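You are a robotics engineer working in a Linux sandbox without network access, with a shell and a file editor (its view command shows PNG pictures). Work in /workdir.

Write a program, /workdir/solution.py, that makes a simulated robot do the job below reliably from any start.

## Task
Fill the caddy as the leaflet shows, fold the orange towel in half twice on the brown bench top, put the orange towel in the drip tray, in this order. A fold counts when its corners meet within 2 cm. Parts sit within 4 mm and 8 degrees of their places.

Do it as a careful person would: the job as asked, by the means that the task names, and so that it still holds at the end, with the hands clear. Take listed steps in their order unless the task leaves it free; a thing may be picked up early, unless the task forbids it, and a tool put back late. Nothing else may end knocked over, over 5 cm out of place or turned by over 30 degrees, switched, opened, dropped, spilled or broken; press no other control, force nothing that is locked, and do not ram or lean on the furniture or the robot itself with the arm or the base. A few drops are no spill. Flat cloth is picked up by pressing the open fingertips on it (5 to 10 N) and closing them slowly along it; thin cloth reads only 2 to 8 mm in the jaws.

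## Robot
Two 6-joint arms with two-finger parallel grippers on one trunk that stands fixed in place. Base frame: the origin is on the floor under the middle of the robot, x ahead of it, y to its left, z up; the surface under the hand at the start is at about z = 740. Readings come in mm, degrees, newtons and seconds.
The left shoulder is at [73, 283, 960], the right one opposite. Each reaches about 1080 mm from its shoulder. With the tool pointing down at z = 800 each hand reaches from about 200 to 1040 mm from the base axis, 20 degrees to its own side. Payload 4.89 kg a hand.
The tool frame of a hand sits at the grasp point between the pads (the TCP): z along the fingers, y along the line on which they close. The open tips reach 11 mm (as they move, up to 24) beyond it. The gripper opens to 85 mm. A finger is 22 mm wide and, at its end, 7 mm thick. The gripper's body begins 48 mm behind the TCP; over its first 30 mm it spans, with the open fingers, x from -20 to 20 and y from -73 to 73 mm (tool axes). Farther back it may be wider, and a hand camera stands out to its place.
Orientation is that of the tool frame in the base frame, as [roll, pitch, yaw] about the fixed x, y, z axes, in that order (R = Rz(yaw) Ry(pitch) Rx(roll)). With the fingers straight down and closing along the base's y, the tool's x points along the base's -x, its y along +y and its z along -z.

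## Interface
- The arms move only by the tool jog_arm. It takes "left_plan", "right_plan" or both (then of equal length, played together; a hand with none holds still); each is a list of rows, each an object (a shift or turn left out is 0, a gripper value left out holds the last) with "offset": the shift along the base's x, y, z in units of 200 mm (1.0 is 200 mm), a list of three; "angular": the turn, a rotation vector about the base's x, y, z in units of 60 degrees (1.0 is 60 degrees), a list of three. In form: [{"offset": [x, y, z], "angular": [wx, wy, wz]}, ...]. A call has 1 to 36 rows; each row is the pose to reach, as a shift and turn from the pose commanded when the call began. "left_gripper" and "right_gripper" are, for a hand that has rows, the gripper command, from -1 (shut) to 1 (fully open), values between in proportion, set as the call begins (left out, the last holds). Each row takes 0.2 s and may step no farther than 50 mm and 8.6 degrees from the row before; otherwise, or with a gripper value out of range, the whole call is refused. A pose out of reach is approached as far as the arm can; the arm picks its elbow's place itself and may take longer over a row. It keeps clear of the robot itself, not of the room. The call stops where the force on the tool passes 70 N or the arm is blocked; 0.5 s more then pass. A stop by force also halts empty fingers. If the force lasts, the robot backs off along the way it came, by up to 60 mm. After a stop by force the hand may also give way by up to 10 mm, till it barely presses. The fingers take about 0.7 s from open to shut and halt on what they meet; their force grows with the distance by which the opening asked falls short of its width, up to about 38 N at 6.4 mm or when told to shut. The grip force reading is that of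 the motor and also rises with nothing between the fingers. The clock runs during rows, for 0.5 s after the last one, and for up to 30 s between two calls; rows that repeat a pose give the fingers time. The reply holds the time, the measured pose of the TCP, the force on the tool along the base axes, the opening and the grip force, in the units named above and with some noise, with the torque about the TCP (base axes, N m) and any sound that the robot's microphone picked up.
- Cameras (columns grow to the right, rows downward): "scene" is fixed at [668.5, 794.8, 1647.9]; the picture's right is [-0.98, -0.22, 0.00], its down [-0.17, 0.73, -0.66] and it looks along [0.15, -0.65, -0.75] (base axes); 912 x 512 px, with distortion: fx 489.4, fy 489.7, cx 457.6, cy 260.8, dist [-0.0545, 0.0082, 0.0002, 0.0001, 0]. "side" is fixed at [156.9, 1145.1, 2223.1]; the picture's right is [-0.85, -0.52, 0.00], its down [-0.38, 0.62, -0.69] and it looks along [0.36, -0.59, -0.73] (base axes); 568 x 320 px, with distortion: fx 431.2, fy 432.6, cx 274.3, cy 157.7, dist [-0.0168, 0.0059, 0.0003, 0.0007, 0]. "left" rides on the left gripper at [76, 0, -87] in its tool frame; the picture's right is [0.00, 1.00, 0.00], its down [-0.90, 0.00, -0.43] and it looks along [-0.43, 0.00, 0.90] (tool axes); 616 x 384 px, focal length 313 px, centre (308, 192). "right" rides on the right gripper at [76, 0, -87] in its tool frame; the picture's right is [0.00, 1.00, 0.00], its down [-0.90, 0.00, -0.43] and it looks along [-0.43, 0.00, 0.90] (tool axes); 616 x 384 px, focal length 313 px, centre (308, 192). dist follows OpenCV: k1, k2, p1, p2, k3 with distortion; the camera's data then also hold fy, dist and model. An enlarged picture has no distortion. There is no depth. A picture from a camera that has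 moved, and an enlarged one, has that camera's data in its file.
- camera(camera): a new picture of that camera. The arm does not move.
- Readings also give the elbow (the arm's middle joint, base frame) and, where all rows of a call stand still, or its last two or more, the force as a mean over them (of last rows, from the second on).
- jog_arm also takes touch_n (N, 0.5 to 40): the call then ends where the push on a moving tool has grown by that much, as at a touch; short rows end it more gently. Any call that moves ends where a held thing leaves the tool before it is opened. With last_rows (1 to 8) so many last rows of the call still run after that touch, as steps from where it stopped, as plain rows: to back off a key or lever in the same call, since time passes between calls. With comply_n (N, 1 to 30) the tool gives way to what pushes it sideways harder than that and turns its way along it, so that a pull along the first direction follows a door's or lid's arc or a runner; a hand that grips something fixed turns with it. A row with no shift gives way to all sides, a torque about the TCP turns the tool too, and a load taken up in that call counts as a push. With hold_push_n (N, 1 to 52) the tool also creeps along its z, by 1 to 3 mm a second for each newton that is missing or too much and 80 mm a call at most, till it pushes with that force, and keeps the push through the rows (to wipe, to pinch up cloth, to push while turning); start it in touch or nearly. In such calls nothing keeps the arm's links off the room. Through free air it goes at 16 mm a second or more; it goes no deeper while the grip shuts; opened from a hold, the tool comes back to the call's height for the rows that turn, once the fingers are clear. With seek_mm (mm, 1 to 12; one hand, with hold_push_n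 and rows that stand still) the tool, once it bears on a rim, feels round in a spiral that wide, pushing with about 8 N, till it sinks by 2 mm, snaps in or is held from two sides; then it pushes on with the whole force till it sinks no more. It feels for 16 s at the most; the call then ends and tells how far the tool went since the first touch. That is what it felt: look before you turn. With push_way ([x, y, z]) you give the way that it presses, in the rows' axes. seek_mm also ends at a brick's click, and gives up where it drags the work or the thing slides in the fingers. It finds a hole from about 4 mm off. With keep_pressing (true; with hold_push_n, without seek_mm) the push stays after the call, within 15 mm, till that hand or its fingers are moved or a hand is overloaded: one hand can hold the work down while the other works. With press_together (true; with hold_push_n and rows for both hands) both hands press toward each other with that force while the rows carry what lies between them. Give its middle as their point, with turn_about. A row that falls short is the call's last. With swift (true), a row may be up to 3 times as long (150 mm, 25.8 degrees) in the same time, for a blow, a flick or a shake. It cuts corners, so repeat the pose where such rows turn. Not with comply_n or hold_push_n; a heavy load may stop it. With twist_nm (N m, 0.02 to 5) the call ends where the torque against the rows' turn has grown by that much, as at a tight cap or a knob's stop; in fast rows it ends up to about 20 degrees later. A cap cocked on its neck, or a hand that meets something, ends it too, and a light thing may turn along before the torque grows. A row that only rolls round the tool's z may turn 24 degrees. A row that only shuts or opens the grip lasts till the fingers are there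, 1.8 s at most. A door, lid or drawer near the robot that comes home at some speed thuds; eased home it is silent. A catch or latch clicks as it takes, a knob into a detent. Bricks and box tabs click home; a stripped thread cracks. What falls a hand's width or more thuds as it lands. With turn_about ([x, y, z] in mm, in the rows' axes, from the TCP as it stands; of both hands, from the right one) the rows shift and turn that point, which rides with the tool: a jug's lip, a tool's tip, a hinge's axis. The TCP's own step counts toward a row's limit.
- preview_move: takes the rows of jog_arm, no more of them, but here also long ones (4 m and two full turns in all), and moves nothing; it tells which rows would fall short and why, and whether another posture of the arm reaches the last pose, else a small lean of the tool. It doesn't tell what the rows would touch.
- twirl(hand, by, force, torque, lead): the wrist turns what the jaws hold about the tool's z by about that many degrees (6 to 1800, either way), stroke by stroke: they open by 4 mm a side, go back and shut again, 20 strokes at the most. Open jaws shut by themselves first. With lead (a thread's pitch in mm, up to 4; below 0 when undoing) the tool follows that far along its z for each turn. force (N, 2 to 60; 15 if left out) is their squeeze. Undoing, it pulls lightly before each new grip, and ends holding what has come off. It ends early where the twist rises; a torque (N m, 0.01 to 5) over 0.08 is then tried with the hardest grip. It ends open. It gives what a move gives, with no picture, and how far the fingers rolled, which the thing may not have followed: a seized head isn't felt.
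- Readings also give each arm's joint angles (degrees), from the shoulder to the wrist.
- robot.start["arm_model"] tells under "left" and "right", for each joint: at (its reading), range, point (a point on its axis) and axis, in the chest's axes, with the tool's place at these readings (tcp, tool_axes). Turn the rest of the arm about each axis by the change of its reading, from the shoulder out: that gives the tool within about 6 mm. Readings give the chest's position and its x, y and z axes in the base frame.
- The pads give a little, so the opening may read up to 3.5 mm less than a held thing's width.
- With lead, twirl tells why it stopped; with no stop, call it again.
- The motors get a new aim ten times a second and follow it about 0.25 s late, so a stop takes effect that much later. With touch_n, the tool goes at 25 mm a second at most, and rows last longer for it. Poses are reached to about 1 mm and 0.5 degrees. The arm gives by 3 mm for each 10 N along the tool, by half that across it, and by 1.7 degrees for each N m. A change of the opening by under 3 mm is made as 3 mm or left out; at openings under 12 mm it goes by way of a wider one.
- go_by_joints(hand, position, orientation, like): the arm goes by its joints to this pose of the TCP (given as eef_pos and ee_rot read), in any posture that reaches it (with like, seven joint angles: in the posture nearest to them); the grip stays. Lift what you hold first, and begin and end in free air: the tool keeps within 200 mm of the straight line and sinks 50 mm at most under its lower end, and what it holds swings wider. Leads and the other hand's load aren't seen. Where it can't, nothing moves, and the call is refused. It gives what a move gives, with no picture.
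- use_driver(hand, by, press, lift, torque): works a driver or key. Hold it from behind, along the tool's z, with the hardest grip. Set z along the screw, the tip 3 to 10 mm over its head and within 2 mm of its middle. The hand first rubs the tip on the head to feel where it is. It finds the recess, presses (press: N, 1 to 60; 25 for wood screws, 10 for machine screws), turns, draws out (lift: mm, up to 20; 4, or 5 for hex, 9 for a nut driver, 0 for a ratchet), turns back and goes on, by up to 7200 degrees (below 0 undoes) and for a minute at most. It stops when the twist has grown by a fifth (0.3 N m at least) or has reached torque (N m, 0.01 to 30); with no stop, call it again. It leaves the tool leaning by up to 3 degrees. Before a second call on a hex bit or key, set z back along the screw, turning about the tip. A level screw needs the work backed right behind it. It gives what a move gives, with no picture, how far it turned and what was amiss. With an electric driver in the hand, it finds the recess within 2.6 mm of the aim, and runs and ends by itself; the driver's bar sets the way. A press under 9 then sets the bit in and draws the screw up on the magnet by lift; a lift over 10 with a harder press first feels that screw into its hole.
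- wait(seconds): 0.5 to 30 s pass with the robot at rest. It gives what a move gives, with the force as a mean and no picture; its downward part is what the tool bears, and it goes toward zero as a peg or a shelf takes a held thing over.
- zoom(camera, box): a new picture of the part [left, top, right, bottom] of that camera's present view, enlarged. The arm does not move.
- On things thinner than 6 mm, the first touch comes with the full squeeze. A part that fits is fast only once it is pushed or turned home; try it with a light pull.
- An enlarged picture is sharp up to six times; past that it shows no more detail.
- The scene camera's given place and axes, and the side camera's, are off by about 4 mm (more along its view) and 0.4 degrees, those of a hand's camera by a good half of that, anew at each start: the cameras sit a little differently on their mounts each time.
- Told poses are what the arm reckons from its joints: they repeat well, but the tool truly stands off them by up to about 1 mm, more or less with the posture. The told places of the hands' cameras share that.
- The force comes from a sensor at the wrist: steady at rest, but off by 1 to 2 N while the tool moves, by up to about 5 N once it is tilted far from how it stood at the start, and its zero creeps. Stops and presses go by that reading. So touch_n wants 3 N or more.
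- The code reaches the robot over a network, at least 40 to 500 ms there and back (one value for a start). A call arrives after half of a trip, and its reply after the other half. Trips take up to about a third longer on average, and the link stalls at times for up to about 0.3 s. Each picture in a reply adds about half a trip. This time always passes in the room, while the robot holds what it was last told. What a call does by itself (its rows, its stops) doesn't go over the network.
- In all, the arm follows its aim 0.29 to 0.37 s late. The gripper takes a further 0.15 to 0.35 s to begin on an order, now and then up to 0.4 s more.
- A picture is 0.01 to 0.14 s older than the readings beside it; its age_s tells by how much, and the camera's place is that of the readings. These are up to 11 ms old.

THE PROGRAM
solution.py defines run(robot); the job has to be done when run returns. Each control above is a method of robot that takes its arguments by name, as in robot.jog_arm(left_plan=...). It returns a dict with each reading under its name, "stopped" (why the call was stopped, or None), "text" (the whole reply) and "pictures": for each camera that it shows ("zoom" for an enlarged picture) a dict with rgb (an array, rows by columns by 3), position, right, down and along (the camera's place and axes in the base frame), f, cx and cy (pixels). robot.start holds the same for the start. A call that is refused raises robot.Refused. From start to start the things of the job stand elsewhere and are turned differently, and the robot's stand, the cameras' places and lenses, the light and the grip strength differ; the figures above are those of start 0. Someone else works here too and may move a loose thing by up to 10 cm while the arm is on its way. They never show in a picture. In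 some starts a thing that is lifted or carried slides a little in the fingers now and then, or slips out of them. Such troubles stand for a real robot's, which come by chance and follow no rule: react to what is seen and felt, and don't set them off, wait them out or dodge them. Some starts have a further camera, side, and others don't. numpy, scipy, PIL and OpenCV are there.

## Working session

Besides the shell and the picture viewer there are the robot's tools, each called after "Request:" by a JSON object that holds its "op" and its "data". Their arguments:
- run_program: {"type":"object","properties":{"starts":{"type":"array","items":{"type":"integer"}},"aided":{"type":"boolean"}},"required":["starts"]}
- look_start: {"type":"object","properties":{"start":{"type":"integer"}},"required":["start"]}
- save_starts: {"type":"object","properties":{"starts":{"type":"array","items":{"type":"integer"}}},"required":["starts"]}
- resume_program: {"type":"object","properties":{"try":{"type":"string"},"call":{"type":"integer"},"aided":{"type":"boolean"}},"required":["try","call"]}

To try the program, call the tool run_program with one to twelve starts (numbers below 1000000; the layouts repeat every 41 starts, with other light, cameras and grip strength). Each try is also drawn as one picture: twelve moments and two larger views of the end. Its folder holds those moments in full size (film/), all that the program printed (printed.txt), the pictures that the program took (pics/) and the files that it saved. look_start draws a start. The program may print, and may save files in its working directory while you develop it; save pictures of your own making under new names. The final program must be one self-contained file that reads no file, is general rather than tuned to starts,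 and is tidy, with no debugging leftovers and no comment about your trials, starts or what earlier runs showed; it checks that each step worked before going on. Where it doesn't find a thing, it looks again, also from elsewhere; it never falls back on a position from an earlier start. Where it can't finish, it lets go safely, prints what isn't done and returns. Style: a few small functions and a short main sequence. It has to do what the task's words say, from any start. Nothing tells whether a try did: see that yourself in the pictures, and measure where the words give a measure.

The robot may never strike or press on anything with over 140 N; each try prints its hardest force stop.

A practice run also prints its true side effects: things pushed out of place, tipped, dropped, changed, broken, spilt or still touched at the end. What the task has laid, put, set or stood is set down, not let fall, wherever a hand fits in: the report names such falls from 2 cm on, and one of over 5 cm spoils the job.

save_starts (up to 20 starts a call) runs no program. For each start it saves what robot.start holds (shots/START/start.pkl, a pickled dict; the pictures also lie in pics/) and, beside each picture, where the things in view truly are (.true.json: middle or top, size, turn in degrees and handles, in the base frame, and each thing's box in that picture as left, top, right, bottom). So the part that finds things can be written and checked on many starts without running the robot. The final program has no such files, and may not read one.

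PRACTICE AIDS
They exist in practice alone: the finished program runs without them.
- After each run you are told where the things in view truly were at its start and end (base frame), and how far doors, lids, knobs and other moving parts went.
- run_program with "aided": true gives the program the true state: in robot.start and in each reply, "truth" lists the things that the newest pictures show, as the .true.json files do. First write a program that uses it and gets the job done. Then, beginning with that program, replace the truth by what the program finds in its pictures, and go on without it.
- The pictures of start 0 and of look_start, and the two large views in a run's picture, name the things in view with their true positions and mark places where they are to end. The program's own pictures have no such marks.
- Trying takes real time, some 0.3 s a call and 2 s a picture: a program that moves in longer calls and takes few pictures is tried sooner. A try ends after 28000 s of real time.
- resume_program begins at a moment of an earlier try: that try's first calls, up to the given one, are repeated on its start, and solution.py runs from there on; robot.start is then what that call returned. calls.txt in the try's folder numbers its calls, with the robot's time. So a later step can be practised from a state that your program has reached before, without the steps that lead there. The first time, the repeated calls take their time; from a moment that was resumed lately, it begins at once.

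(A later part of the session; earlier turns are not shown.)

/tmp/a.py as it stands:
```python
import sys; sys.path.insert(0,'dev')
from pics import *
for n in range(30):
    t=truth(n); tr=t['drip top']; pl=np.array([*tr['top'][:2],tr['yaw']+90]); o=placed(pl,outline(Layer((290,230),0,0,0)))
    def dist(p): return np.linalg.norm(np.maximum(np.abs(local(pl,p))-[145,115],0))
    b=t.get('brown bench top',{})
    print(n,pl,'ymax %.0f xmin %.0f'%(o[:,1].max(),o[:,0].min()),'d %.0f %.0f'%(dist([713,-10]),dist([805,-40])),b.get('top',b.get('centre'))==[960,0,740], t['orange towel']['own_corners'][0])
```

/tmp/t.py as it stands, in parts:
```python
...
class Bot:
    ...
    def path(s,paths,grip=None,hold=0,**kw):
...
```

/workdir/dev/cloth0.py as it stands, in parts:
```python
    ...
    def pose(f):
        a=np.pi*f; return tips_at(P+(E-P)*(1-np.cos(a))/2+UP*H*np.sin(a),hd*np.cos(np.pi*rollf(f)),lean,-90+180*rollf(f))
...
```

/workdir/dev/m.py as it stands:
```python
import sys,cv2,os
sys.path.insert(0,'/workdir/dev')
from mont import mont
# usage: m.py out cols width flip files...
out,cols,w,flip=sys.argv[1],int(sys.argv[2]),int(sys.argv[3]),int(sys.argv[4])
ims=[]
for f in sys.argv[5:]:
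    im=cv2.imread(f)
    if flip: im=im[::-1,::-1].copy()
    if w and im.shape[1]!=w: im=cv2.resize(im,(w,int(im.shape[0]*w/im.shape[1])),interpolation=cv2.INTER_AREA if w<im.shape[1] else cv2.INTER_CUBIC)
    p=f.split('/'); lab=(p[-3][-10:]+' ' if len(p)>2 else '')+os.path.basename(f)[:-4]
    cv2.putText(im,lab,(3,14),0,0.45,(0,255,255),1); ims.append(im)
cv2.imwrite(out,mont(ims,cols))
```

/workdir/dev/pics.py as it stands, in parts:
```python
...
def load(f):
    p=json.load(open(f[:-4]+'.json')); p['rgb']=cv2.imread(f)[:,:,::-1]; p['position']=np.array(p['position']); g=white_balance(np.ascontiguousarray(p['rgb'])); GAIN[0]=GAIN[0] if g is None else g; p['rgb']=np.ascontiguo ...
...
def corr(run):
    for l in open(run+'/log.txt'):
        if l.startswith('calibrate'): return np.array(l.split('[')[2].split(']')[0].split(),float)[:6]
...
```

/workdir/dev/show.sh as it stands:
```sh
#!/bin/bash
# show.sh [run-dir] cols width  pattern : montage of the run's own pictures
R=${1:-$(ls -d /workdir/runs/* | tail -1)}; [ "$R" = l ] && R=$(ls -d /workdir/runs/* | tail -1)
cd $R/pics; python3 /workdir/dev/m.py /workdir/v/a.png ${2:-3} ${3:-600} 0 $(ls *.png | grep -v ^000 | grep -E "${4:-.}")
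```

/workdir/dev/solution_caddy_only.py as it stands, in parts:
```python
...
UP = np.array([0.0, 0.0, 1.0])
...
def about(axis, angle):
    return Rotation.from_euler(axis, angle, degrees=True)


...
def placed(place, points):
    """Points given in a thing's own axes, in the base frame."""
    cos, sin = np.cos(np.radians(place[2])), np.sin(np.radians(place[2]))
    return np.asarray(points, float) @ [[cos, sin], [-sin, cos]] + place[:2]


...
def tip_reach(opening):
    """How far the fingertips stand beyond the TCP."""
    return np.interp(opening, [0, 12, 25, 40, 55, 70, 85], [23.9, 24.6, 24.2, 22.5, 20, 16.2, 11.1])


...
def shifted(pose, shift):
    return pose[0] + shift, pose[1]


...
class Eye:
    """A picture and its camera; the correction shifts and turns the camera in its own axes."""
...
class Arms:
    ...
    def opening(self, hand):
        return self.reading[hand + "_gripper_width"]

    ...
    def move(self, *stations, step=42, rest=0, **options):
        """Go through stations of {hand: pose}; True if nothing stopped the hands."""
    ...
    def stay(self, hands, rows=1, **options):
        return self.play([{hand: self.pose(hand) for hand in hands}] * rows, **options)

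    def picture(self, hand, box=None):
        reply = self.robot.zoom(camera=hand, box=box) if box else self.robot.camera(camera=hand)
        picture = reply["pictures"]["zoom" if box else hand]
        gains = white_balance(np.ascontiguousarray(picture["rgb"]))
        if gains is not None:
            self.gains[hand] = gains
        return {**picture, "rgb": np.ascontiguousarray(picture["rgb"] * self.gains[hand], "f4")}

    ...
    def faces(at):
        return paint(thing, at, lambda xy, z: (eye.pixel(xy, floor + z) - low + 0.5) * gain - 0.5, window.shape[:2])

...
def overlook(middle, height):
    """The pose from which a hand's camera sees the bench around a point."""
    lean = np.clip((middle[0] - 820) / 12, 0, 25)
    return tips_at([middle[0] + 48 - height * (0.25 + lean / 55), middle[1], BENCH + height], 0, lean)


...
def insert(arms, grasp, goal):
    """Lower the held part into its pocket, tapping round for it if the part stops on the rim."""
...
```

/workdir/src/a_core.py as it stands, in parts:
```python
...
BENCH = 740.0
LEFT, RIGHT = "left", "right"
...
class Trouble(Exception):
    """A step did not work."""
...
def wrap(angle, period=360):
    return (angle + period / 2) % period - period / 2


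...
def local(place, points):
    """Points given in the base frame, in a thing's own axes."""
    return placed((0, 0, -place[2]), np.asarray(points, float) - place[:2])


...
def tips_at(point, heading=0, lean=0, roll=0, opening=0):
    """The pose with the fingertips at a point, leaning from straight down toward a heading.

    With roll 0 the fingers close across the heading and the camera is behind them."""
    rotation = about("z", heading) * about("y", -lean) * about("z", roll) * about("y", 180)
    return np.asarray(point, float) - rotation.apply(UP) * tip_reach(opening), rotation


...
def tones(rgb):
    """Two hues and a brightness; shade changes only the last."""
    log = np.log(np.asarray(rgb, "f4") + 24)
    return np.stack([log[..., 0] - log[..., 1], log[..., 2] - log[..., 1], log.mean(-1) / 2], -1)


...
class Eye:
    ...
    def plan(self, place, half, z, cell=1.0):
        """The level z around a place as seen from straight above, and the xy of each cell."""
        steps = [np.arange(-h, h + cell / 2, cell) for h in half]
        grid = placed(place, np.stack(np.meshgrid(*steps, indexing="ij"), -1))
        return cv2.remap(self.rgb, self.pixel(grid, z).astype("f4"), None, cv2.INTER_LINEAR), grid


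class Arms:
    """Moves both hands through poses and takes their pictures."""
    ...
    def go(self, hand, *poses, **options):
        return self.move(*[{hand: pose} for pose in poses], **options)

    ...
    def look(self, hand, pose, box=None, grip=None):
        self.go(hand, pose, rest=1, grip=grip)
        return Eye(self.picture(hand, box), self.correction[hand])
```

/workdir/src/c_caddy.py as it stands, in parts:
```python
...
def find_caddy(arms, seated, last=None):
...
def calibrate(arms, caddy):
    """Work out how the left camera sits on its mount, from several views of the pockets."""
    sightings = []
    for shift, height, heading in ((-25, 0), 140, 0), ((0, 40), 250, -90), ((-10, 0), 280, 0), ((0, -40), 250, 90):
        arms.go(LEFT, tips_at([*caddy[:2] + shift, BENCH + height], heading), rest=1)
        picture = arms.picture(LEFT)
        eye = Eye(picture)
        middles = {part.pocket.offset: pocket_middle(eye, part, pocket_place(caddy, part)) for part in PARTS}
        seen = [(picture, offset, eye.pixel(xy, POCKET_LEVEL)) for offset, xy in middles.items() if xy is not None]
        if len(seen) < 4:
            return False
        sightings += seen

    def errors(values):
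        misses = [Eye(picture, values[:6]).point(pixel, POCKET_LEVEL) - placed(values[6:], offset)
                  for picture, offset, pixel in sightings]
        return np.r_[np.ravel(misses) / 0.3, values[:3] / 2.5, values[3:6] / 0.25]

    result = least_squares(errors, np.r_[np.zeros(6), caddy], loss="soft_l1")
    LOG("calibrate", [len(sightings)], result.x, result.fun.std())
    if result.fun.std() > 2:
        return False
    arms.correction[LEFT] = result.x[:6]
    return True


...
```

```bash
cd /workdir; sed -i "s/'drip top'/'drip'/" /tmp/a.py; python3 /tmp/a.py
```

```text
0 [ 861. -369.    1.] ymax -251 xmin 714 d 247 215 True [671.0, -225.0, 743.0]
1 [ 833. -435.    9.] ymax -299 xmin 672 d 324 280 True [671.0, -225.0, 743.0]
2 [ 850. -425.   21.] ymax -266 xmin 673 d 322 261 True [671.0, -225.0, 743.0]
3 [ 890. -392.  -22.] ymax -231 xmin 712 d 237 191 True [671.0, -225.0, 743.0]
4 [ 890. -401.   26.] ymax -234 xmin 709 d 314 247 True [671.0, -225.0, 743.0]
5 [ 795. -433.    5.] ymax -306 xmin 641 d 314 276 True [671.0, -225.0, 743.0]
6 [ 768. -381.   -6.] ymax -251 xmin 612 d 248 228 True [671.0, -225.0, 743.0]
7 [ 836. -435.    8.] ymax -301 xmin 676 d 323 280 True [671.0, -225.0, 743.0]
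8 [ 796. -415.   -7.] ymax -283 xmin 638 d 277 258 True [671.0, -225.0, 743.0]
9 [ 820. -398.   11.] ymax -257 xmin 656 d 286 239 True [671.0, -225.0, 743.0]
10 [ 780. -415.  -14.] ymax -268 xmin 611 d 262 255 True [671.0, -225.0, 743.0]
11 [ 857. -420.   14.] ymax -273 xmin 688 d 318 266 True [671.0, -225.0, 743.0]
12 [ 898. -391.   13.] ymax -246 xmin 731 d 298 248 True [671.0, -225.0, 743.0]
13 [ 783. -401.   12.] ymax -258 xmin 617 d 282 234 True [671.0, -225.0, 743.0]
14 [ 767. -426.   -6.] ymax -296 xmin 611 d 293 273 True [671.0, -225.0, 743.0]
15 [ 814. -416.    2.] ymax -296 xmin 665 d 294 261 True [671.0, -225.0, 743.0]
16 [ 824. -403.  -17.] ymax -251 xmin 652 d 241 227 True [671.0, -225.0, 743.0]
17 [ 878. -381.  -12.] ymax -238 xmin 712 d 233 203 True [671.0, -225.0, 743.0]
18 [ 883. -408.  -30.] ymax -236 xmin 700 d 248 196 True [671.0, -225.0, 743.0]
19 [ 808. -418.   17.] ymax -266 xmin 636 d 303 247 True [671.0, -225.0, 743.0]
20 [ 838. -379.   -1.] ymax -261 xmin 691 d 252 223 True [671.0, -225.0, 743.0]
21 [ 847. -397.   -8.] ymax -263 xmin 687 d 253 233 True [671.0, -225.0, 743.0]
22 [ 788. -433.  -17.] ymax -281 xmin 616 d 272 266 True [671.0, -225.0, 743.0]
23 [ 829. -430.  -14.] ymax -283 xmin 660 d 273 258 True [671.0, -225.0, 743.0]
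24 [ 869. -403.  -16.] ymax -252 xmin 698 d 247 217 True [671.0, -225.0, 743.0]
25 [ 860. -409.  -26.] ymax -242 xmin 679 d 242 204 True [671.0, -225.0, 743.0]
26 [ 825. -419.   14.] ymax -272 xmin 656 d 309 258 True [671.0, -225.0, 743.0]
27 [ 896. -377.   -6.] ymax -247 xmin 740 d 243 211 True [671.0, -225.0, 743.0]
28 [ 873. -434.    2.] ymax -314 xmin 724 d 314 281 True [671.0, -225.0, 743.0]
29 [ 884. -426.    9.] ymax -290 xmin 723 d 323 279 True [671.0, -225.0, 743.0]
```

```bash
cd /workdir; cat > src/d_towel.py <<'EOF'


# ---------------------------------------------------------------- seeing the towel and the tray

CLOTH = 6.3
TRAY_RIM, TRAY_FLOOR = BENCH + 25, BENCH + 4
RIGHT_AT_REST = tips_at((560, -420, 980), -20, 10)

# corners: near right, far right, far left, near left. size: along and across the yaw. fill: share of its box.
Patch = namedtuple("Patch", "corners place size fill")


def orange(view):
    return tones(view)[..., 0] > 0.42


def green(view):
    return tones(view)[..., 0] < -0.15


def patch(eye, colour, middle, half, z):
    """The largest patch of a colour on the level z within an area, or None."""
    view, grid = eye.plan((*middle, 0), half, z)
    mask = cv2.morphologyEx(colour(cv2.GaussianBlur(view, (0, 0), 1)).astype("u1"), cv2.MORPH_CLOSE, np.ones((23, 23)))
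    contours = cv2.findContours(mask, cv2.RETR_EXTERNAL, cv2.CHAIN_APPROX_NONE)[0]
    contour = max(contours, key=cv2.contourArea, default=None)
    if contour is None or cv2.contourArea(contour) < 6000:
        return None
    rim = grid[contour[:, 0, 1], contour[:, 0, 0]]
    centre, _, yaw = cv2.minAreaRect(rim.astype("f4"))
    place = np.array([*centre, wrap(yaw, 90)])
    own = local(place, rim)
    size = np.ptp(own, axis=0)
    corners = rim[(own @ [[-1, 1, 1, -1], [-1, -1, 1, 1]]).argmax(0)]
    return Patch(corners, place, size, cv2.contourArea(contour) / size.prod())


def lookout(arms, middle=(780, 0)):
    """A picture of the towel's part of the bench, from the left hand standing beside it."""
    return arms.look(LEFT, tips_at([middle[0], middle[1] + 200, BENCH + 340], -90, 10), [68, 0, 548, 384], grip=85)


def front_edge(eye):
    """The x of the bench's front edge."""
    view, grid = eye.plan((600, 0, 0), (90, 150), BENCH)
    blueness = cv2.GaussianBlur(np.median(tones(view)[..., 1], axis=1), (1, 5), 0).ravel()
    return grid[np.gradient(blueness).argmin(), 0, 0]


def find_towel(arms, layers):
    for middle in (780, 0), (780, -130), (700, 100), (880, 0):
        towel = patch(lookout(arms, middle), orange, middle, (330, 380), BENCH + layers * CLOTH)
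        if towel is not None:
            LOG("towel", towel.corners, towel.place, towel.size, towel.fill)
            return towel
    raise Trouble("the towel was not found")
EOF
cat > dev/hook.py <<'EOF'
def _f(v):
    if isinstance(v,(tuple,list,np.ndarray)): return '['+' '.join(_f(x) for x in v)+']'
    if isinstance(v,(float,np.floating)): return f'{v:.2f}' if abs(v)<1 else f'{v:.0f}' if abs(v)>20 else f'{v:.1f}'
    return str(v)
_LOG=open('log.txt','w')
def LOG(*a): print(*[_f(x) for x in a],file=_LOG,flush=True)
def DEBUG(arms):
    r=arms.reading
    for ln in r['text'].split('\n'):
        if 'as much as was asked' not in ln and 'stops so far' not in ln and not any(ln.startswith(k) for k in('time','left_','right_','chest','left joints','right joints')): LOG('    #',r['time'],ln[:160])
SC={}
def Z(arms,P,size=200):
    if 'p' not in SC: SC['p']=arms.robot.camera(camera='scene')['pictures']['scene']
    p=SC['p']; d=np.array(P,float)-p['position']; z=d@p['along']; u,v=p['cx']+p['f']*(d@p['right'])/z,p['cy']+p['f']*(d@p['down'])/z
    r=size/2*p['f']/np.linalg.norm(d); H,W=p['rgb'].shape[:2]
    return arms.robot.zoom(camera='scene',box=[int(max(0,u-r*1.78)),int(max(0,v-r)),int(min(W,u+r*1.78)),int(min(H,v+r))])
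def spread(C): return round(max(np.linalg.norm((a-c)[:2]) for a in C for c in C),1)
def tell(tag,r):
    for t in r.get('truth',[]):
        if t['name']=='drip': SC['tray']=np.array([*t['top'][:2],t['yaw']+90])
    for t in r.get('truth',[]):
        if 'towel' in t['name']:
            C=np.array(t['own_corners']); LOG('   TRUE',tag,C.astype(int),'top',t['top_z'],*(['spread',spread(C)] if spread(C)<100 else [])); return C
def T(arms,tag,zoom=None):
    if 'truth' not in arms.robot.start and not SC.get('on'): return
    return tell(tag,Z(arms,*zoom) if zoom else arms.robot.camera(camera='scene'))
class Spy:
    def __init__(s,r): s._r=r
    def __getattr__(s,k): return getattr(s._r,k)
    def zoom(s,**k):
        r=s._r.zoom(**k)
        if k['camera']!='scene' and SC.get('on'): tell('',r)
        return r
    def camera(s,**k):
        r=s._r.camera(**k)
        if k['camera']!='scene' and SC.get('on'): tell('',r)
        return r
EOF
cat > dev/x1.py <<'EOF'
def run(robot):
    arms=Arms(Spy(robot))
    calibrate(arms,find_caddy(arms,[])); SC['on']=1
    arms.go(RIGHT,RIGHT_AT_REST)
    LOG(front_edge(lookout(arms))); find_towel(arms,1)
EOF
cat > dev/b.sh <<'EOF'
#!/bin/bash
cd /workdir; cat src/a_core.py src/b_things.py src/c_caddy.py src/d_towel.py dev/hook.py ${1:-dev/x1.py} > solution.py; python3 -c "import ast;ast.parse(open('solution.py').read())"
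EOF
cat > dev/l.sh <<'EOF'
#!/bin/bash
# print logs of the newest run
cd /workdir; N=$(ls runs | tail -1 | cut -d_ -f1); for d in runs/${N}_*; do echo "## $d"; grep -vE "^(scan|survey)" $d/log.txt | cut -c1-${1:-190}; done
EOF
chmod +x dev/*.sh; dev/b.sh
```

```text
(no output)
```

Request:
{"op": "run_program", "data": {"starts": [12], "aided": true}}

```text
start 12: the program ran to its end; ended at 25 s after 15 calls; force stops 0; side effects: none; picture: runs/042_start12/film.png
truly, at the start (base frame, mm): mains filter middle [935.0, 248.0, 767.0], turned -50.0 degrees; grease tub middle [850.0, 507.0, 759.0], turned -89.0 degrees; blanking cap middle [845.0, 281.0, 750.0], turned -83.0 degrees; door catch middle [937.0, 321.0, 754.0], turned -82.0 degrees; sealed bearing middle [843.0, 349.0, 747.0], turned -67.0 degrees; thermostat middle [1050.0, 487.0, 755.0], turned -91.0 degrees; tape reel middle [989.0, 395.0, 748.0], turned -101.0 degrees; motor brush middle [840.0, 449.0, 754.0], turned -99.0 degrees; orange towel middle [805.0, -15.0, 744.0], its own corners [[671.0, -225.0, 743.0], [944.0, -225.0, 743.0], [953.0, 192.0, 743.0], [657.0, 194.0, 744.0]], 99% lying open; brown bench top top [960.0, 0.0, 740.0], turned -90.0 degrees; drip top [898.0, -391.0, 744.0], turned -77.0 degrees; spares caddy middle [710.0, 370.0, 748.0], turned -90.0 degrees; drip tray middle [898.0, -391.0, 752.0], turned -77.0 degrees
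truly, at the end (base frame, mm): mains filter middle [935.0, 248.0, 767.0], turned -50.0 degrees; grease tub middle [850.0, 507.0, 759.0], turned -89.0 degrees; blanking cap middle [845.0, 281.0, 750.0], turned -83.0 degrees; door catch middle [937.0, 321.0, 754.0], turned -82.0 degrees; sealed bearing middle [843.0, 349.0, 747.0], turned -67.0 degrees; thermostat middle [1050.0, 487.0, 755.0], turned -91.0 degrees; tape reel middle [989.0, 395.0, 748.0], turned -101.0 degrees; motor brush middle [840.0, 449.0, 754.0], turned -99.0 degrees; orange towel middle [805.0, -15.0, 744.0], its own corners [[671.0, -225.0, 743.0], [944.0, -225.0, 743.0], [953.0, 192.0, 743.0], [657.0, 194.0, 744.0]], 99% lying open; brown bench top top [960.0, 0.0, 740.0], turned -90.0 degrees; drip top [898.0, -391.0, 744.0], turned -77.0 degrees; spares caddy middle [710.0, 370.0, 748.0], turned -90.0 degrees; drip tray middle [898.0, -391.0, 752.0], turned -77.0 degrees
```

```bash
cd /workdir; dev/l.sh; dev/show.sh l 2 616 zoom
```

```text
## runs/042_start12
calibrate [32] [-0.14 -1.5 -5.9 0.19 0.05 0.35 710 370 0.51] 0.74
   TRUE  [[671 -225 743] [944 -225 743] [953 192 743] [657 194 744]] top 769
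588
   TRUE  [[671 -225 743] [944 -225 743] [953 192 743] [657 194 744]] top 769
towel [[677 -224] [946 -220] [951 194] [658 193]] [806 -28 0.54] [295 449] 0.90
```

View /workdir/v/a.png

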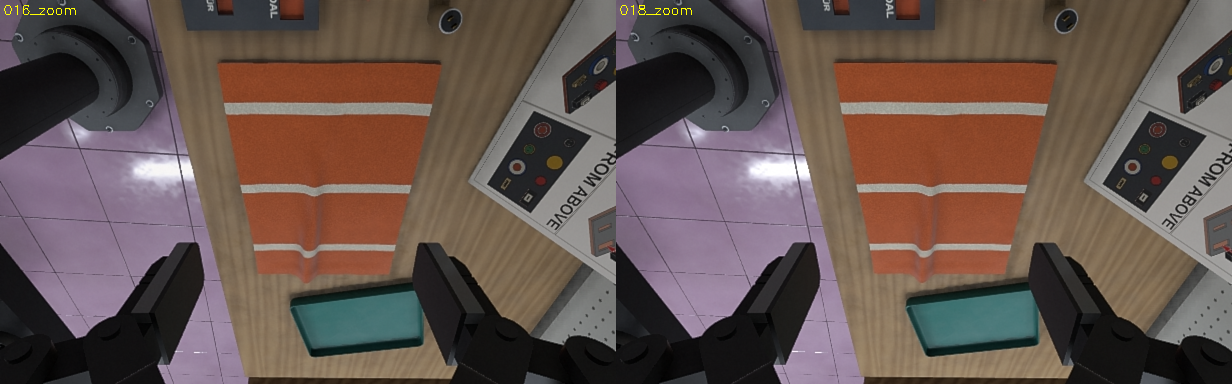

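```bash
cd /workdir; cat > /tmp/a.py <<'EOF'
import sys; sys.path.insert(0,'dev')
from pics import *
run='runs/042_start12'
c=corr(run); print(c)
for name,cc in (('cal',c),('raw',c*0)):
  e=Eye(load(run+'/pics/016_zoom.png'),cc); print(e.origin,e.focal,e.rgb.shape)
  v,g=e.plan((600,0,0),(40,260),740)
  t=tones(v)[...,1]
  for j in range(10,521,70):
    p=cv2.GaussianBlur(t[:,j-10:j+10].mean(1),(1,5),0).ravel(); print(name,g[0,j,1],g[np.gradient(p).argmin(),0,0],end=' | ')
  print()
e=Eye(load(run+'/pics/016_zoom.png'),c)
v,g=e.plan((780,-15,0),(220,260),746,0.7)
im=(v*1.3).clip(0,255).astype('u1').copy()
for x,y in [[671,-225],[944,-225],[953,192],[657,194],[595,0],[595,-200],[595,200]]:
    cv2.drawMarker(im,(int((y+275)/.7),int((x-560)/.7)),(0,255,255),cv2.MARKER_CROSS,14)
h=((tones(v)[...,0])*300).clip(0,255).astype('u1')
cv2.imwrite('v/a.png',np.hstack([im[:,:,::-1],np.dstack([h]*3)]))
for p in ((800,150),(800,-100),(800,-200),(690,-210),(930,-210),(620,0),(620,-220)):
    print(p,tones(v)[int((p[0]-560)/.7),int((p[1]+275)/.7)].round(2))
EOF
python3 /tmp/a.py
```

```text
[-0.14 -1.5  -5.9   0.19  0.05  0.35]
[ 780.77361   297.653816 1179.124882] 313.4 (384, 616, 3)
cal -250.0 590.0 | cal -180.0 589.0 | cal -110.0 589.0 | cal -40.0 588.0 | cal 30.0 589.0 | cal 100.0 587.0 | cal 170.0 586.0 | cal 240.0 586.0 | 
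[ 780.9  293.  1175.2] 313.4 (384, 616, 3)
raw -250.0 592.0 | raw -180.0 592.0 | raw -110.0 592.0 | raw -40.0 591.0 | raw 30.0 592.0 | raw 100.0 590.0 | raw 170.0 589.0 | raw 240.0 590.0 | 
(800, 150) [ 0.64 -0.5   2.32]
(800, -100) [ 0.45 -0.25  2.39]
(800, -200) [ 0.53 -0.32  2.38]
(690, -210) [ 0.56 -0.37  2.46]
(930, -210) [ 0.55 -0.35  2.46]
(620, 0) [ 0.19 -0.29  2.48]
(620, -220) [ 0.2  -0.3   2.47]
```

View /workdir/v/a.png

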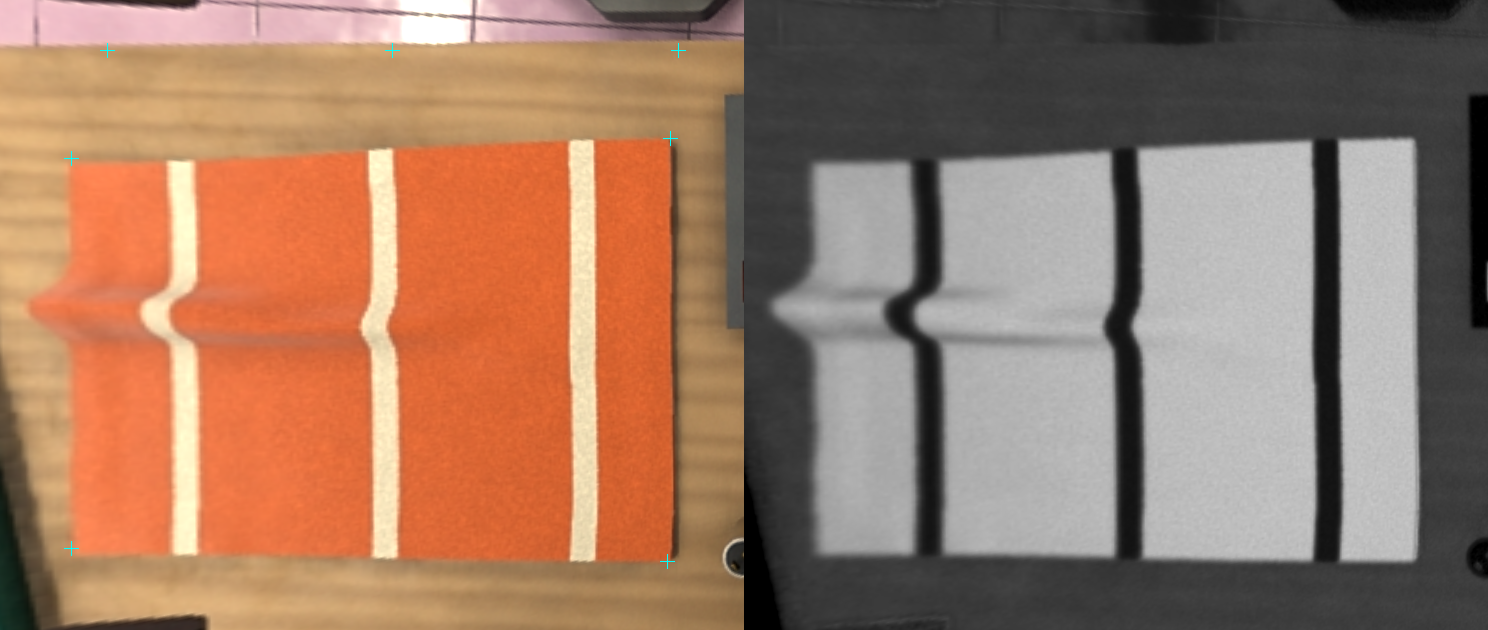

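```bash
cd /workdir; python3 - <<'EOF'
import re
s=open('src/c_caddy.py').read()
old=s[s.index("    for shift, height, heading in ((-25"):s.index("        picture = arms.picture(LEFT)\n        eye = Eye(picture)")]
new='''    for shift, heading, lean in ((-25, 0, 140), 0, 0), ((0, 190, 250), -90, 22), ((-10, 0, 280), 0, 0), ((0, 20, 250), 90, -10):
        arms.go(LEFT, tips_at(np.add([*caddy[:2], BENCH], shift), heading, lean), rest=1)
'''
s=s.replace(old,new); open('src/c_caddy.py','w').write(s)
s=open('src/d_towel.py').read()
s=s.replace("> 0.42","> 0.38")
s=s.replace('''    corners = rim[(own @ [[-1, 1, 1, -1], [-1, -1, 1, 1]]).argmax(0)]
    return Patch(corners, place''','''    corners = []
    for side in np.array([[-1, -1], [1, -1], [1, 1], [-1, 1]]):
        near = np.linalg.norm(own - own[(own @ side).argmax()], axis=1) < 30
        corners.append(side * np.percentile(own[near] * side, 75, axis=0))
    return Patch(placed(place, corners), place''')
open('src/d_towel.py','w').write(s)
EOF
cat > dev/x1.py <<'EOF'
def run(robot):
    arms=Arms(Spy(robot))
    calibrate(arms,find_caddy(arms,[]))
    arms.go(RIGHT,RIGHT_AT_REST)
    e=lookout(arms); t=patch(e,orange,(780,0),(330,380),746.3)
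    LOG(front_edge(e),t.corners-[[671,-225],[944,-225],[953,192],[657,194]])
EOF
dev/b.sh
```

```text
(no output)
```

Request:
{"op": "run_program", "data": {"starts": [12,13,14,15,16], "aided": true}}

```text
start 12: the program ran to its end; ended at 23 s after 13 calls; force stops 0; side effects: none; picture: runs/043_start12/film.png
truly, at the start (base frame, mm): mains filter middle [935.0, 248.0, 767.0], turned -50.0 degrees; grease tub middle [850.0, 507.0, 759.0], turned -89.0 degrees; blanking cap middle [845.0, 281.0, 750.0], turned -83.0 degrees; door catch middle [937.0, 321.0, 754.0], turned -82.0 degrees; sealed bearing middle [843.0, 349.0, 747.0], turned -67.0 degrees; thermostat middle [1050.0, 487.0, 755.0], turned -91.0 degrees; tape reel middle [989.0, 395.0, 748.0], turned -101.0 degrees; motor brush middle [840.0, 449.0, 754.0], turned -99.0 degrees; orange towel middle [805.0, -15.0, 744.0], its own corners [[671.0, -225.0, 743.0], [944.0, -225.0, 743.0], [953.0, 192.0, 743.0], [657.0, 194.0, 744.0]], 99% lying open; brown bench top top [960.0, 0.0, 740.0], turned -90.0 degrees; drip top [898.0, -391.0, 744.0], turned -77.0 degrees; spares caddy middle [710.0, 370.0, 748.0], turned -90.0 degrees; drip tray middle [898.0, -391.0, 752.0], turned -77.0 degrees
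truly, at the end (base frame, mm): mains filter middle [935.0, 248.0, 767.0], turned -50.0 degrees; grease tub middle [850.0, 507.0, 759.0], turned -89.0 degrees; blanking cap middle [845.0, 281.0, 750.0], turned -83.0 degrees; door catch middle [937.0, 321.0, 754.0], turned -82.0 degrees; sealed bearing middle [843.0, 349.0, 747.0], turned -67.0 degrees; thermostat middle [1050.0, 487.0, 755.0], turned -91.0 degrees; tape reel middle [989.0, 395.0, 748.0], turned -101.0 degrees; motor brush middle [840.0, 449.0, 754.0], turned -99.0 degrees; orange towel middle [805.0, -15.0, 744.0], its own corners [[671.0, -225.0, 743.0], [944.0, -225.0, 743.0], [953.0, 192.0, 743.0], [657.0, 194.0, 744.0]], 99% lying open; brown bench top top [960.0, 0.0, 740.0], turned -90.0 degrees; drip top [898.0, -391.0, 744.0], turned -77.0 degrees; spares caddy middle [710.0, 370.0, 748.0], turned -90.0 degrees; drip tray middle [898.0, -391.0, 752.0], turned -77.0 degrees

start 13: the program ran to its end; ended at 23 s after 13 calls; force stops 0; side effects: none; picture: runs/043_start13/film.png
truly, at the start (base frame, mm): mains filter middle [913.0, 262.0, 767.0], turned -87.0 degrees; grease tub middle [871.0, 525.0, 759.0], turned -106.0 degrees; blanking cap middle [848.0, 233.0, 750.0], turned -74.0 degrees; door catch middle [902.0, 346.0, 754.0], turned -75.0 degrees; sealed bearing middle [841.0, 348.0, 747.0], turned -82.0 degrees; thermostat middle [955.0, 501.0, 755.0], turned -69.0 degrees; tape reel middle [971.0, 369.0, 748.0], turned -74.0 degrees; motor brush middle [867.0, 439.0, 754.0], turned -102.0 degrees; orange towel middle [805.0, -15.0, 744.0], its own corners [[671.0, -225.0, 743.0], [944.0, -225.0, 743.0], [953.0, 192.0, 743.0], [657.0, 194.0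, 744.0]], 99% lying open; brown bench top top [960.0, 0.0, 740.0], turned -90.0 degrees; drip top [783.0, -401.0, 744.0], turned -78.0 degrees; spares caddy middle [710.0, 370.0, 748.0], turned -90.0 degrees
truly, at the end (base frame, mm): mains filter middle [913.0, 262.0, 767.0], turned -87.0 degrees; grease tub middle [871.0, 525.0, 759.0], turned -106.0 degrees; blanking cap middle [848.0, 233.0, 750.0], turned -74.0 degrees; door catch middle [902.0, 346.0, 754.0], turned -75.0 degrees; sealed bearing middle [841.0, 348.0, 747.0], turned -82.0 degrees; thermostat middle [955.0, 501.0, 755.0], turned -69.0 degrees; tape reel middle [971.0, 369.0, 748.0], turned -74.0 degrees; motor brush middle [867.0, 439.0, 754.0], turned -102.0 degrees; orange towel middle [805.0, -15.0, 744.0], its own corners [[671.0, -225.0, 743.0], [944.0, -225.0, 743.0], [953.0, 192.0, 743.0], [657.0, 194.0, 744.0]], 99% lying open; brown bench top top [960.0, 0.0, 740.0], turned -90.0 degrees; drip top [783.0, -401.0, 744.0], turned -78.0 degrees; drip tray middle [783.0, -401.0, 752.0], turned -78.0 degrees; spares caddy middle [710.0, 370.0, 748.0], turned -90.0 degrees

start 14: the program ran to its end; ended at 22 s after 13 calls; force stops 0; side effects: none; picture: runs/043_start14/film.png
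truly, at the start (base frame, mm): mains filter middle [890.0, 216.0, 767.0], turned -82.0 degrees; grease tub middle [844.0, 528.0, 759.0], turned -60.0 degrees; blanking cap middle [839.0, 258.0, 750.0], turned -81.0 degrees; door catch middle [953.0, 302.0, 754.0], turned -105.0 degrees; sealed bearing middle [858.0, 339.0, 747.0], turned -76.0 degrees; thermostat middle [952.0, 507.0, 755.0], turned -103.0 degrees; tape reel middle [953.0, 375.0, 748.0], turned -84.0 degrees; motor brush middle [866.0, 419.0, 754.0], turned -95.0 degrees; orange towel middle [805.0, -15.0, 744.0], its own corners [[671.0, -225.0, 743.0], [945.0, -224.0, 743.0], [953.0, 193.0, 743.0], [657.0, 195.0, 744.0]], 99% lying open; brown bench top top [960.0, 0.0, 740.0], turned -90.0 degrees; drip top [767.0, -426.0, 744.0], turned -96.0 degrees
truly, at the end (base frame, mm): mains filter middle [890.0, 216.0, 767.0], turned -82.0 degrees; grease tub middle [844.0, 528.0, 759.0], turned -60.0 degrees; blanking cap middle [839.0, 258.0, 750.0], turned -81.0 degrees; door catch middle [953.0, 302.0, 754.0], turned -105.0 degrees; sealed bearing middle [858.0, 339.0, 747.0], turned -76.0 degrees; thermostat middle [952.0, 507.0, 755.0], turned -103.0 degrees; tape reel middle [953.0, 375.0, 748.0], turned -84.0 degrees; motor brush middle [866.0, 419.0, 754.0], turned -95.0 degrees; orange towel middle [805.0, -15.0, 744.0], its own corners [[671.0, -225.0, 743.0], [945.0, -224.0, 743.0], [953.0, 193.0, 743.0], [657.0, 195.0, 744.0]], 99% lying open; brown bench top top [960.0, 0.0, 740.0], turned -90.0 degrees; drip top [767.0, -426.0, 744.0], turned -96.0 degrees; spares caddy middle [710.0, 370.0, 748.0], turned -90.0 degrees; drip tray middle [767.0, -426.0, 752.0], turned -96.0 degrees

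start 15: the program ran to its end; ended at 21 s after 13 calls; force stops 0; side effects: none; picture: runs/043_start15/film.png
truly, at the start (base frame, mm): mains filter middle [941.0, 231.0, 767.0], turned -53.0 degrees; grease tub middle [838.0, 500.0, 759.0], turned -89.0 degrees; blanking cap middle [883.0, 237.0, 750.0], turned -111.0 degrees; door catch middle [966.0, 304.0, 754.0], turned -93.0 degrees; sealed bearing middle [848.0, 343.0, 747.0], turned -90.0 degrees; thermostat middle [905.0, 526.0, 755.0], turned -102.0 degrees; tape reel middle [938.0, 416.0, 748.0], turned -87.0 degrees; motor brush middle [900.0, 328.0, 754.0], turned -79.0 degrees; orange towel middle [805.0, -15.0, 744.0], its own corners [[671.0, -225.0, 743.0], [944.0, -225.0, 743.0], [953.0, 192.0, 743.0], [657.0, 194.0, 744.0]], 99% lying open; brown bench top top [960.0, 0.0, 740.0], turned -90.0 degrees; drip top [814.0, -416.0, 744.0], turned -88.0 degrees; spares caddy middle [710.0, 370.0, 748.0], turned -90.0 degrees; drip tray middle [814.0, -416.0, 752.0], turned -88.0 degrees
truly, at the end (base frame, mm): mains filter middle [941.0, 231.0, 767.0], turned -53.0 degrees; grease tub middle [838.0, 500.0, 759.0], turned -89.0 degrees; blanking cap middle [883.0, 237.0, 750.0], turned -111.0 degrees; door catch middle [966.0, 304.0, 754.0], turned -93.0 degrees; sealed bearing middle [848.0, 343.0, 747.0], turned -90.0 degrees; thermostat middle [905.0, 526.0, 755.0], turned -102.0 degrees; tape reel middle [938.0, 416.0, 748.0], turned -87.0 degrees; motor brush middle [900.0, 328.0, 754.0], turned -79.0 degrees; orange towel middle [805.0, -15.0, 744.0], its own corners [[671.0, -225.0, 743.0], [944.0, -225.0, 743.0], [953.0, 192.0, 743.0], [657.0, 194.0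, 744.0]], 99% lying open; brown bench top top [960.0, 0.0, 740.0], turned -90.0 degrees; drip top [814.0, -416.0, 744.0], turned -88.0 degrees; spares caddy middle [710.0, 370.0, 748.0], turned -90.0 degrees; drip tray middle [814.0, -416.0, 752.0], turned -88.0 degrees

start 16: the program ran to its end; ended at 27 s after 13 calls; force stops 0; side effects: none; picture: runs/043_start16/film.png
truly, at the start (base frame, mm): mains filter middle [899.0, 216.0, 767.0], turned -72.0 degrees; grease tub middle [847.0, 492.0, 759.0], turned -71.0 degrees; blanking cap middle [876.0, 280.0, 750.0], turned -80.0 degrees; door catch middle [1008.0, 267.0, 754.0], turned -76.0 degrees; sealed bearing middle [852.0, 347.0, 747.0], turned -70.0 degrees; thermostat middle [1008.0, 364.0, 755.0], turned -81.0 degrees; tape reel middle [916.0, 422.0, 748.0], turned -90.0 degrees; motor brush middle [952.0, 325.0, 754.0], turned -100.0 degrees; orange towel middle [805.0, -15.0, 744.0], its own corners [[671.0, -225.0, 743.0], [944.0, -225.0, 743.0], [953.0, 192.0, 743.0], [657.0, 194.0, 744.0]], 99% lying open; brown bench top top [960.0, 0.0, 740.0], turned -90.0 degrees; drip top [824.0, -403.0, 744.0], turned -107.0 degrees; spares caddy middle [710.0, 370.0, 748.0], turned -90.0 degrees
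truly, at the end (base frame, mm): mains filter middle [899.0, 216.0, 767.0], turned -72.0 degrees; grease tub middle [847.0, 492.0, 759.0], turned -71.0 degrees; blanking cap middle [876.0, 280.0, 750.0], turned -80.0 degrees; door catch middle [1008.0, 267.0, 754.0], turned -76.0 degrees; sealed bearing middle [852.0, 347.0, 747.0], turned -70.0 degrees; thermostat middle [1008.0, 364.0, 755.0], turned -81.0 degrees; tape reel middle [916.0, 422.0, 748.0], turned -90.0 degrees; motor brush middle [952.0, 325.0, 754.0], turned -100.0 degrees; orange towel middle [805.0, -15.0, 744.0], its own corners [[671.0, -225.0, 743.0], [944.0, -225.0, 743.0], [953.0, 192.0, 743.0], [657.0, 194.0, 744.0]], 99% lying open; brown bench top top [960.0, 0.0, 740.0], turned -90.0 degrees; drip top [824.0, -403.0, 744.0], turned -107.0 degrees; drip tray middle [824.0, -403.0, 752.0], turned -107.0 degrees; spares caddy middle [710.0, 370.0, 748.0], turned -90.0 degrees
```

```bash
cd /workdir; dev/l.sh
```

```text
## runs/043_start12
calibrate [32] [-0.10 -0.31 -5.8 -0.02 0.10 0.15 710 370 0.29] 0.95
587 [[3.1 0.91] [2.1 3.1] [-0.11 4.1] [-0.05 1.9]]
## runs/043_start13
calibrate [32] [0.28 -0.01 3.7 -0.02 0.07 0.11 709 371 0.23] 0.93
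587 [[1.7 2.2] [0.40 3.7] [-1.5 4.4] [-0.95 1.6]]
## runs/043_start14
calibrate [32] [-2.1 4.3 -4.2 -0.19 -0.06 -0.78 710 370 -0.27] 1.1
    # 22 left hand out of reach, approached as far as the arm can: row 13 (row 13: joint 6 at its end (1 is at the shoulder); short by 10.0 mm and 8.0 degrees)
585 [[-1.8 -9.2] [-78 45] [-91 2.2] [-0.18 0.77]]
## runs/043_start15
calibrate [32] [-0.85 1.7 -2.8 -0.19 0.35 -0.84 710 369 -0.69] 1.2
    # 21 left hand out of reach, approached as far as the arm can: row 13 (row 13: joint 6 at its end (1 is at the shoulder); short by 9.0 mm and 7.0 degrees)
584 [[-3.9 -5.2] [-76 50] [-87 0.11] [0.89 0.88]]
## runs/043_start16
calibrate [32] [0.15 0.53 -2.6 -0.01 0.33 -0.05 709 370 -0.23] 0.85
586 [[-1.0 2.0] [-2.0 0.00] [-1.0 3.0] [0.00 3.0]]
```

```bash
cd /workdir; python3 - <<'EOF'
s=open('src/d_towel.py').read()
s=s[:s.index("def find_towel")]
s=s.replace("CLOTH = 6.3\n","FLAT, STRIP, STACK = BENCH + 5, BENCH + 11, BENCH + 23\n")
s+='''def find_towel(arms, top):
    for middle in (780, 0), (780, -130), (700, 100), (880, 0):
        towel = patch(lookout(arms, middle), orange, middle, (330, 380), top)
        if towel is not None:
            LOG("towel", towel.corners, towel.place, towel.size, towel.fill)
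            return towel
    raise Trouble("the towel was not found")


def find_tray(arms):
    for middle in (830, -400), (830, -550), (700, -300), (950, -300):
        eye = arms.look(RIGHT, overlook(middle, 380), grip=85)
        tray = patch(eye, green, middle, (330, 330), TRAY_RIM)
        if tray is not None:
            LOG("tray", tray.place, tray.size, tray.fill)
            return tray
    raise Trouble("the drip tray was not found")


# ---------------------------------------------------------------- handling cloth

def press(arms, poses, opening, force):
    """Set open fingertips on the cloth at {hand: pose} and push down."""
    arms.move({hand: shifted(pose, UP * 50) for hand, pose in poses.items()}, grip=opening)
    arms.move({hand: shifted(pose, UP * 4) for hand, pose in poses.items()}, rest=1)
    arms.stay(poses, 8, hold_push_n=force)


def withdraw(arms, hands, shift):
    arms.move({hand: shifted(arms.pose(hand), shift) for hand in hands}, step=15)


def slide(arms, top, start, *stops):
    """Push the towel along under the right hand's fingertips, from one place through others."""
    press(arms, {RIGHT: tips_at([*start[:2], top], start[2], opening=85)}, 85, 5)
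    level = arms.pose(RIGHT)[0][2] - tip_reach(85)
    arms.go(RIGHT, *[tips_at([*stop[:2], level], stop[2], opening=85) for stop in stops], step=8, hold_push_n=5)
    withdraw(arms, [RIGHT], UP * 60)


def both_hands(place, z, span, lean=0, opening=0):
    """Poses of the hands a span apart across a place, closing along its yaw."""
    return {hand: tips_at([*placed(place, (0, side * span / 2)), z], place[2], lean, -90 * side, opening)
            for hand, side in ((LEFT, 1), (RIGHT, -1))}


def smooth(arms, towel):
    """Draw the near corners toward the robot, each by as much as its end of the towel is rucked up."""
    widths = np.linalg.norm(towel.corners[[1, 2]] - towel.corners[[0, 3]], axis=1)
    back, poses, pulls = about("z", towel.place[2]).apply([-1, 0, 0]), {}, {}
    for hand, corner, width, side in zip((RIGHT, LEFT), towel.corners[[0, 3]], widths, (-1, 1)):
        spot = placed((*corner, towel.place[2]), (25, -25 * side))
        poses[hand] = tips_at([*spot, FLAT], towel.place[2], 0, -90 * side, 10)
        pulls[hand] = back * (14 + widths.max() - width)
    arms.move({hand: shifted(pose, UP * 140) for hand, pose in poses.items()})
    press(arms, poses, 10, 4)
    arms.move({hand: shifted(arms.pose(hand), pull) for hand, pull in pulls.items()}, step=5, hold_push_n=4)
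    withdraw(arms, poses, UP * 60)


def first_fold(arms, towel, edge):
    """Lift the towel by the middles of its ends and lay it down doubled, drawing it over the bench's edge."""
    right, left = towel.corners[:2].mean(0), towel.corners[2:].mean(0)
    place = np.array([*(left + right) / 2, np.degrees(np.arctan2(right[0] - left[0], left[1] - right[1]))])
    place[:2] = placed(place, (-4, 0))
    span = np.linalg.norm(left - right) - 32
    arms.move(both_hands(place, BENCH + 140, span))
    press(arms, both_hands(place, FLAT, span, opening=42), 42, 7)
    arms.stay([LEFT, RIGHT], 4, grip=0, hold_push_n=7)
    LOG("pinch", arms.opening(LEFT), arms.opening(RIGHT))
    way = [both_hands((edge + x, -10, 0), BENCH + z, span, lean)
           for x, z, lean in ((-68, 150, -30), (-68, 105, -30), (72, 85, -30), (182, 12, -35))]
    arms.move(both_hands(place, BENCH + 150, span), *way[:2], step=22, rest=2)
    arms.move(*way[2:], step=22)
    arms.stay([LEFT, RIGHT], 3, grip=20)
    withdraw(arms, [LEFT, RIGHT], [25, 0, 60])


def turn_strip(arms, strip):
    """Turn the doubled towel so that one end points at the robot and the open side lies to the left."""
    x, y, yaw = strip.place
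    arms.go(RIGHT, tips_at([x, y, BENCH + 130], yaw))
    slide(arms, STRIP, strip.place, (805, (y - 40) / 2, (yaw - 105) / 2), (805, -40, -105))


def near_end(towel):
    """The place of the middle of the end that points at the robot."""
    across = towel.corners[3] - towel.corners[0]
    return np.array([*towel.corners[[0, 3]].mean(0), np.degrees(np.arctan2(-across[0], across[1]))])


def overhang(arms, top, goal):
    """Slide the towel till its near end lies squarely at a place; returns it as it then lies."""
    for _ in range(4):
        towel = find_towel(arms, top)
        end = near_end(towel)
        LOG("end", end)
        if (np.abs(end - goal) < (4, 25, 4)).all():
            return towel
        inset = (BENCH_INSET, 0)
        slide(arms, top, (*placed(end, inset), end[2]), (*placed(goal, inset), goal[2]))
        arms.go(RIGHT, RIGHT_AT_REST)
    raise Trouble("the towel could not be slid to the bench's edge")


def holding(x, y, z, lean, heading=0):
    """The right hand's pose with one finger under the cloth and the other on it."""
    return tips_at([x, y, z], heading, lean, -90)


def take_end(arms, x, y, z, opening):
    """Grip the end that stands out over the bench's edge by its faces."""
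    arms.go(RIGHT, holding(x - 60, y, z + 110, 35), holding(x - 55, y, z, 82), grip=opening)
    arms.go(RIGHT, holding(x, y, z, 82), step=10, rest=1)
    arms.stay([RIGHT], grip=0)
    LOG("take", arms.opening(RIGHT), arms.reading["right_contact_force"])


def second_fold(arms, edge):
    """Hang the doubled towel up by one end, trail it out on the bench and bring the end back over."""
    strip = overhang(arms, STRIP, (edge - 4 - DEEP, -90, 0))
    x, y = edge - 4, strip.corners[3, 1] - ASIDE
    take_end(arms, x, y, BENCH + 6, 66)
    depth = x - strip.corners[3, 0]
    top = BENCH + 429 - depth
    arms.go(RIGHT, holding(x, y, BENCH + 60, 55), holding(x - 25, y, BENCH + 210, 20), holding(x - 45, y, top, 0), step=25, rest=4)
    T(arms, "hang", ([560, y, top], 150))
    far = x + 350 - depth
    arms.go(RIGHT, holding(x - 45, y, top - 70, 0), holding(x + 15, y, top - 80, 0), holding(x + 155, y, top - 130, 0),
            holding(far, y, BENCH + 185, 8), step=25, rest=2)
    lower = patch(lookout(arms), orange, (edge + 40, y), (100, 200), STRIP)
    LOG("lower", lower.corners)
    x, y = lower.corners[3] + (depth - SHORT, -ASIDE)
    arms.go(RIGHT, holding(x + 160, y, BENCH + 175, 15), holding(x + 68, y, BENCH + 120, 45),
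            holding(x + 12, y, BENCH + 60, 68), holding(x, y, BENCH + 28, 75), step=25, rest=1)
    LOG("tips", x, y); lookout(arms); T(arms, "down", ([x, y, 760], 150))
    arms.stay([RIGHT], 3, grip=18)
    withdraw(arms, [RIGHT], [-depth - 30, 0, 8])
    arms.go(RIGHT, holding(x - 70, y, BENCH + 150, 35), RIGHT_AT_REST)


def into_tray(arms, edge):
    tray = find_tray(arms).place
    arms.go(RIGHT, RIGHT_AT_REST)
    stack = overhang(arms, STACK, (edge - 4 - DEEP2, -90, 0))
    x, y = edge - 4, stack.corners[3, 1] - ASIDE2
    take_end(arms, x, y, BENCH + 12, 75)
    depth = x - stack.corners[3, 0]
    arms.go(RIGHT, holding(x + 10, y, BENCH + 60, 60), holding(x + 95, y, BENCH + 160, 35), holding(x + 155, y, BENCH + 235, 25), step=25, rest=2)
    T(arms, "hang", ([740, y, 880], 330))
    way = [holding(*placed(tray, (along, 74 - ASIDE2)), TRAY_FLOOR + z, lean, tray[2]) for along, z, lean in LAY]
    arms.go(RIGHT, way[0], step=25, rest=3)
    arms.go(RIGHT, *way[1:], step=18, rest=1)
    LOG("laid", arms.reading["right_contact_force"]); T(arms, "down", ([*tray[:2], 770], 300))
    arms.stay([RIGHT], 3, grip=OPEN2)
    withdraw(arms, [RIGHT], arms.pose(RIGHT)[1].apply(UP) * (-depth - 15))
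    withdraw(arms, [RIGHT], UP * 100)
    T(arms, "tray", ([*tray[:2], 760], 300))
'''
open('src/d_towel.py','w').write(s)
EOF
cat > dev/x1.py <<'EOF'
BENCH_INSET=85; DEEP=34; ASIDE=70; SHORT=4; DEEP2=30; ASIDE2=60; OPEN2=28
LAY=((110,235,30),(110,185,30),(50,160,32),(-10,110,42),(-45,65,55),(-62,34,66))
def run(robot):
    arms=Arms(Spy(robot))
    calibrate(arms,find_caddy(arms,[])); find_caddy(arms,[]); SC['on']=1
    arms.go(RIGHT,RIGHT_AT_REST)
    edge=front_edge(lookout(arms)); LOG('edge',edge)
    smooth(arms,find_towel(arms,FLAT)); arms.go(RIGHT,RIGHT_AT_REST)
    first_fold(arms,find_towel(arms,FLAT),edge); arms.go(RIGHT,RIGHT_AT_REST)
    turn_strip(arms,find_towel(arms,STRIP)); arms.go(RIGHT,RIGHT_AT_REST)
    second_fold(arms,edge)
    find_towel(arms,STACK)
    into_tray(arms,edge)
EOF
dev/b.sh
```

```text
(no output)
```

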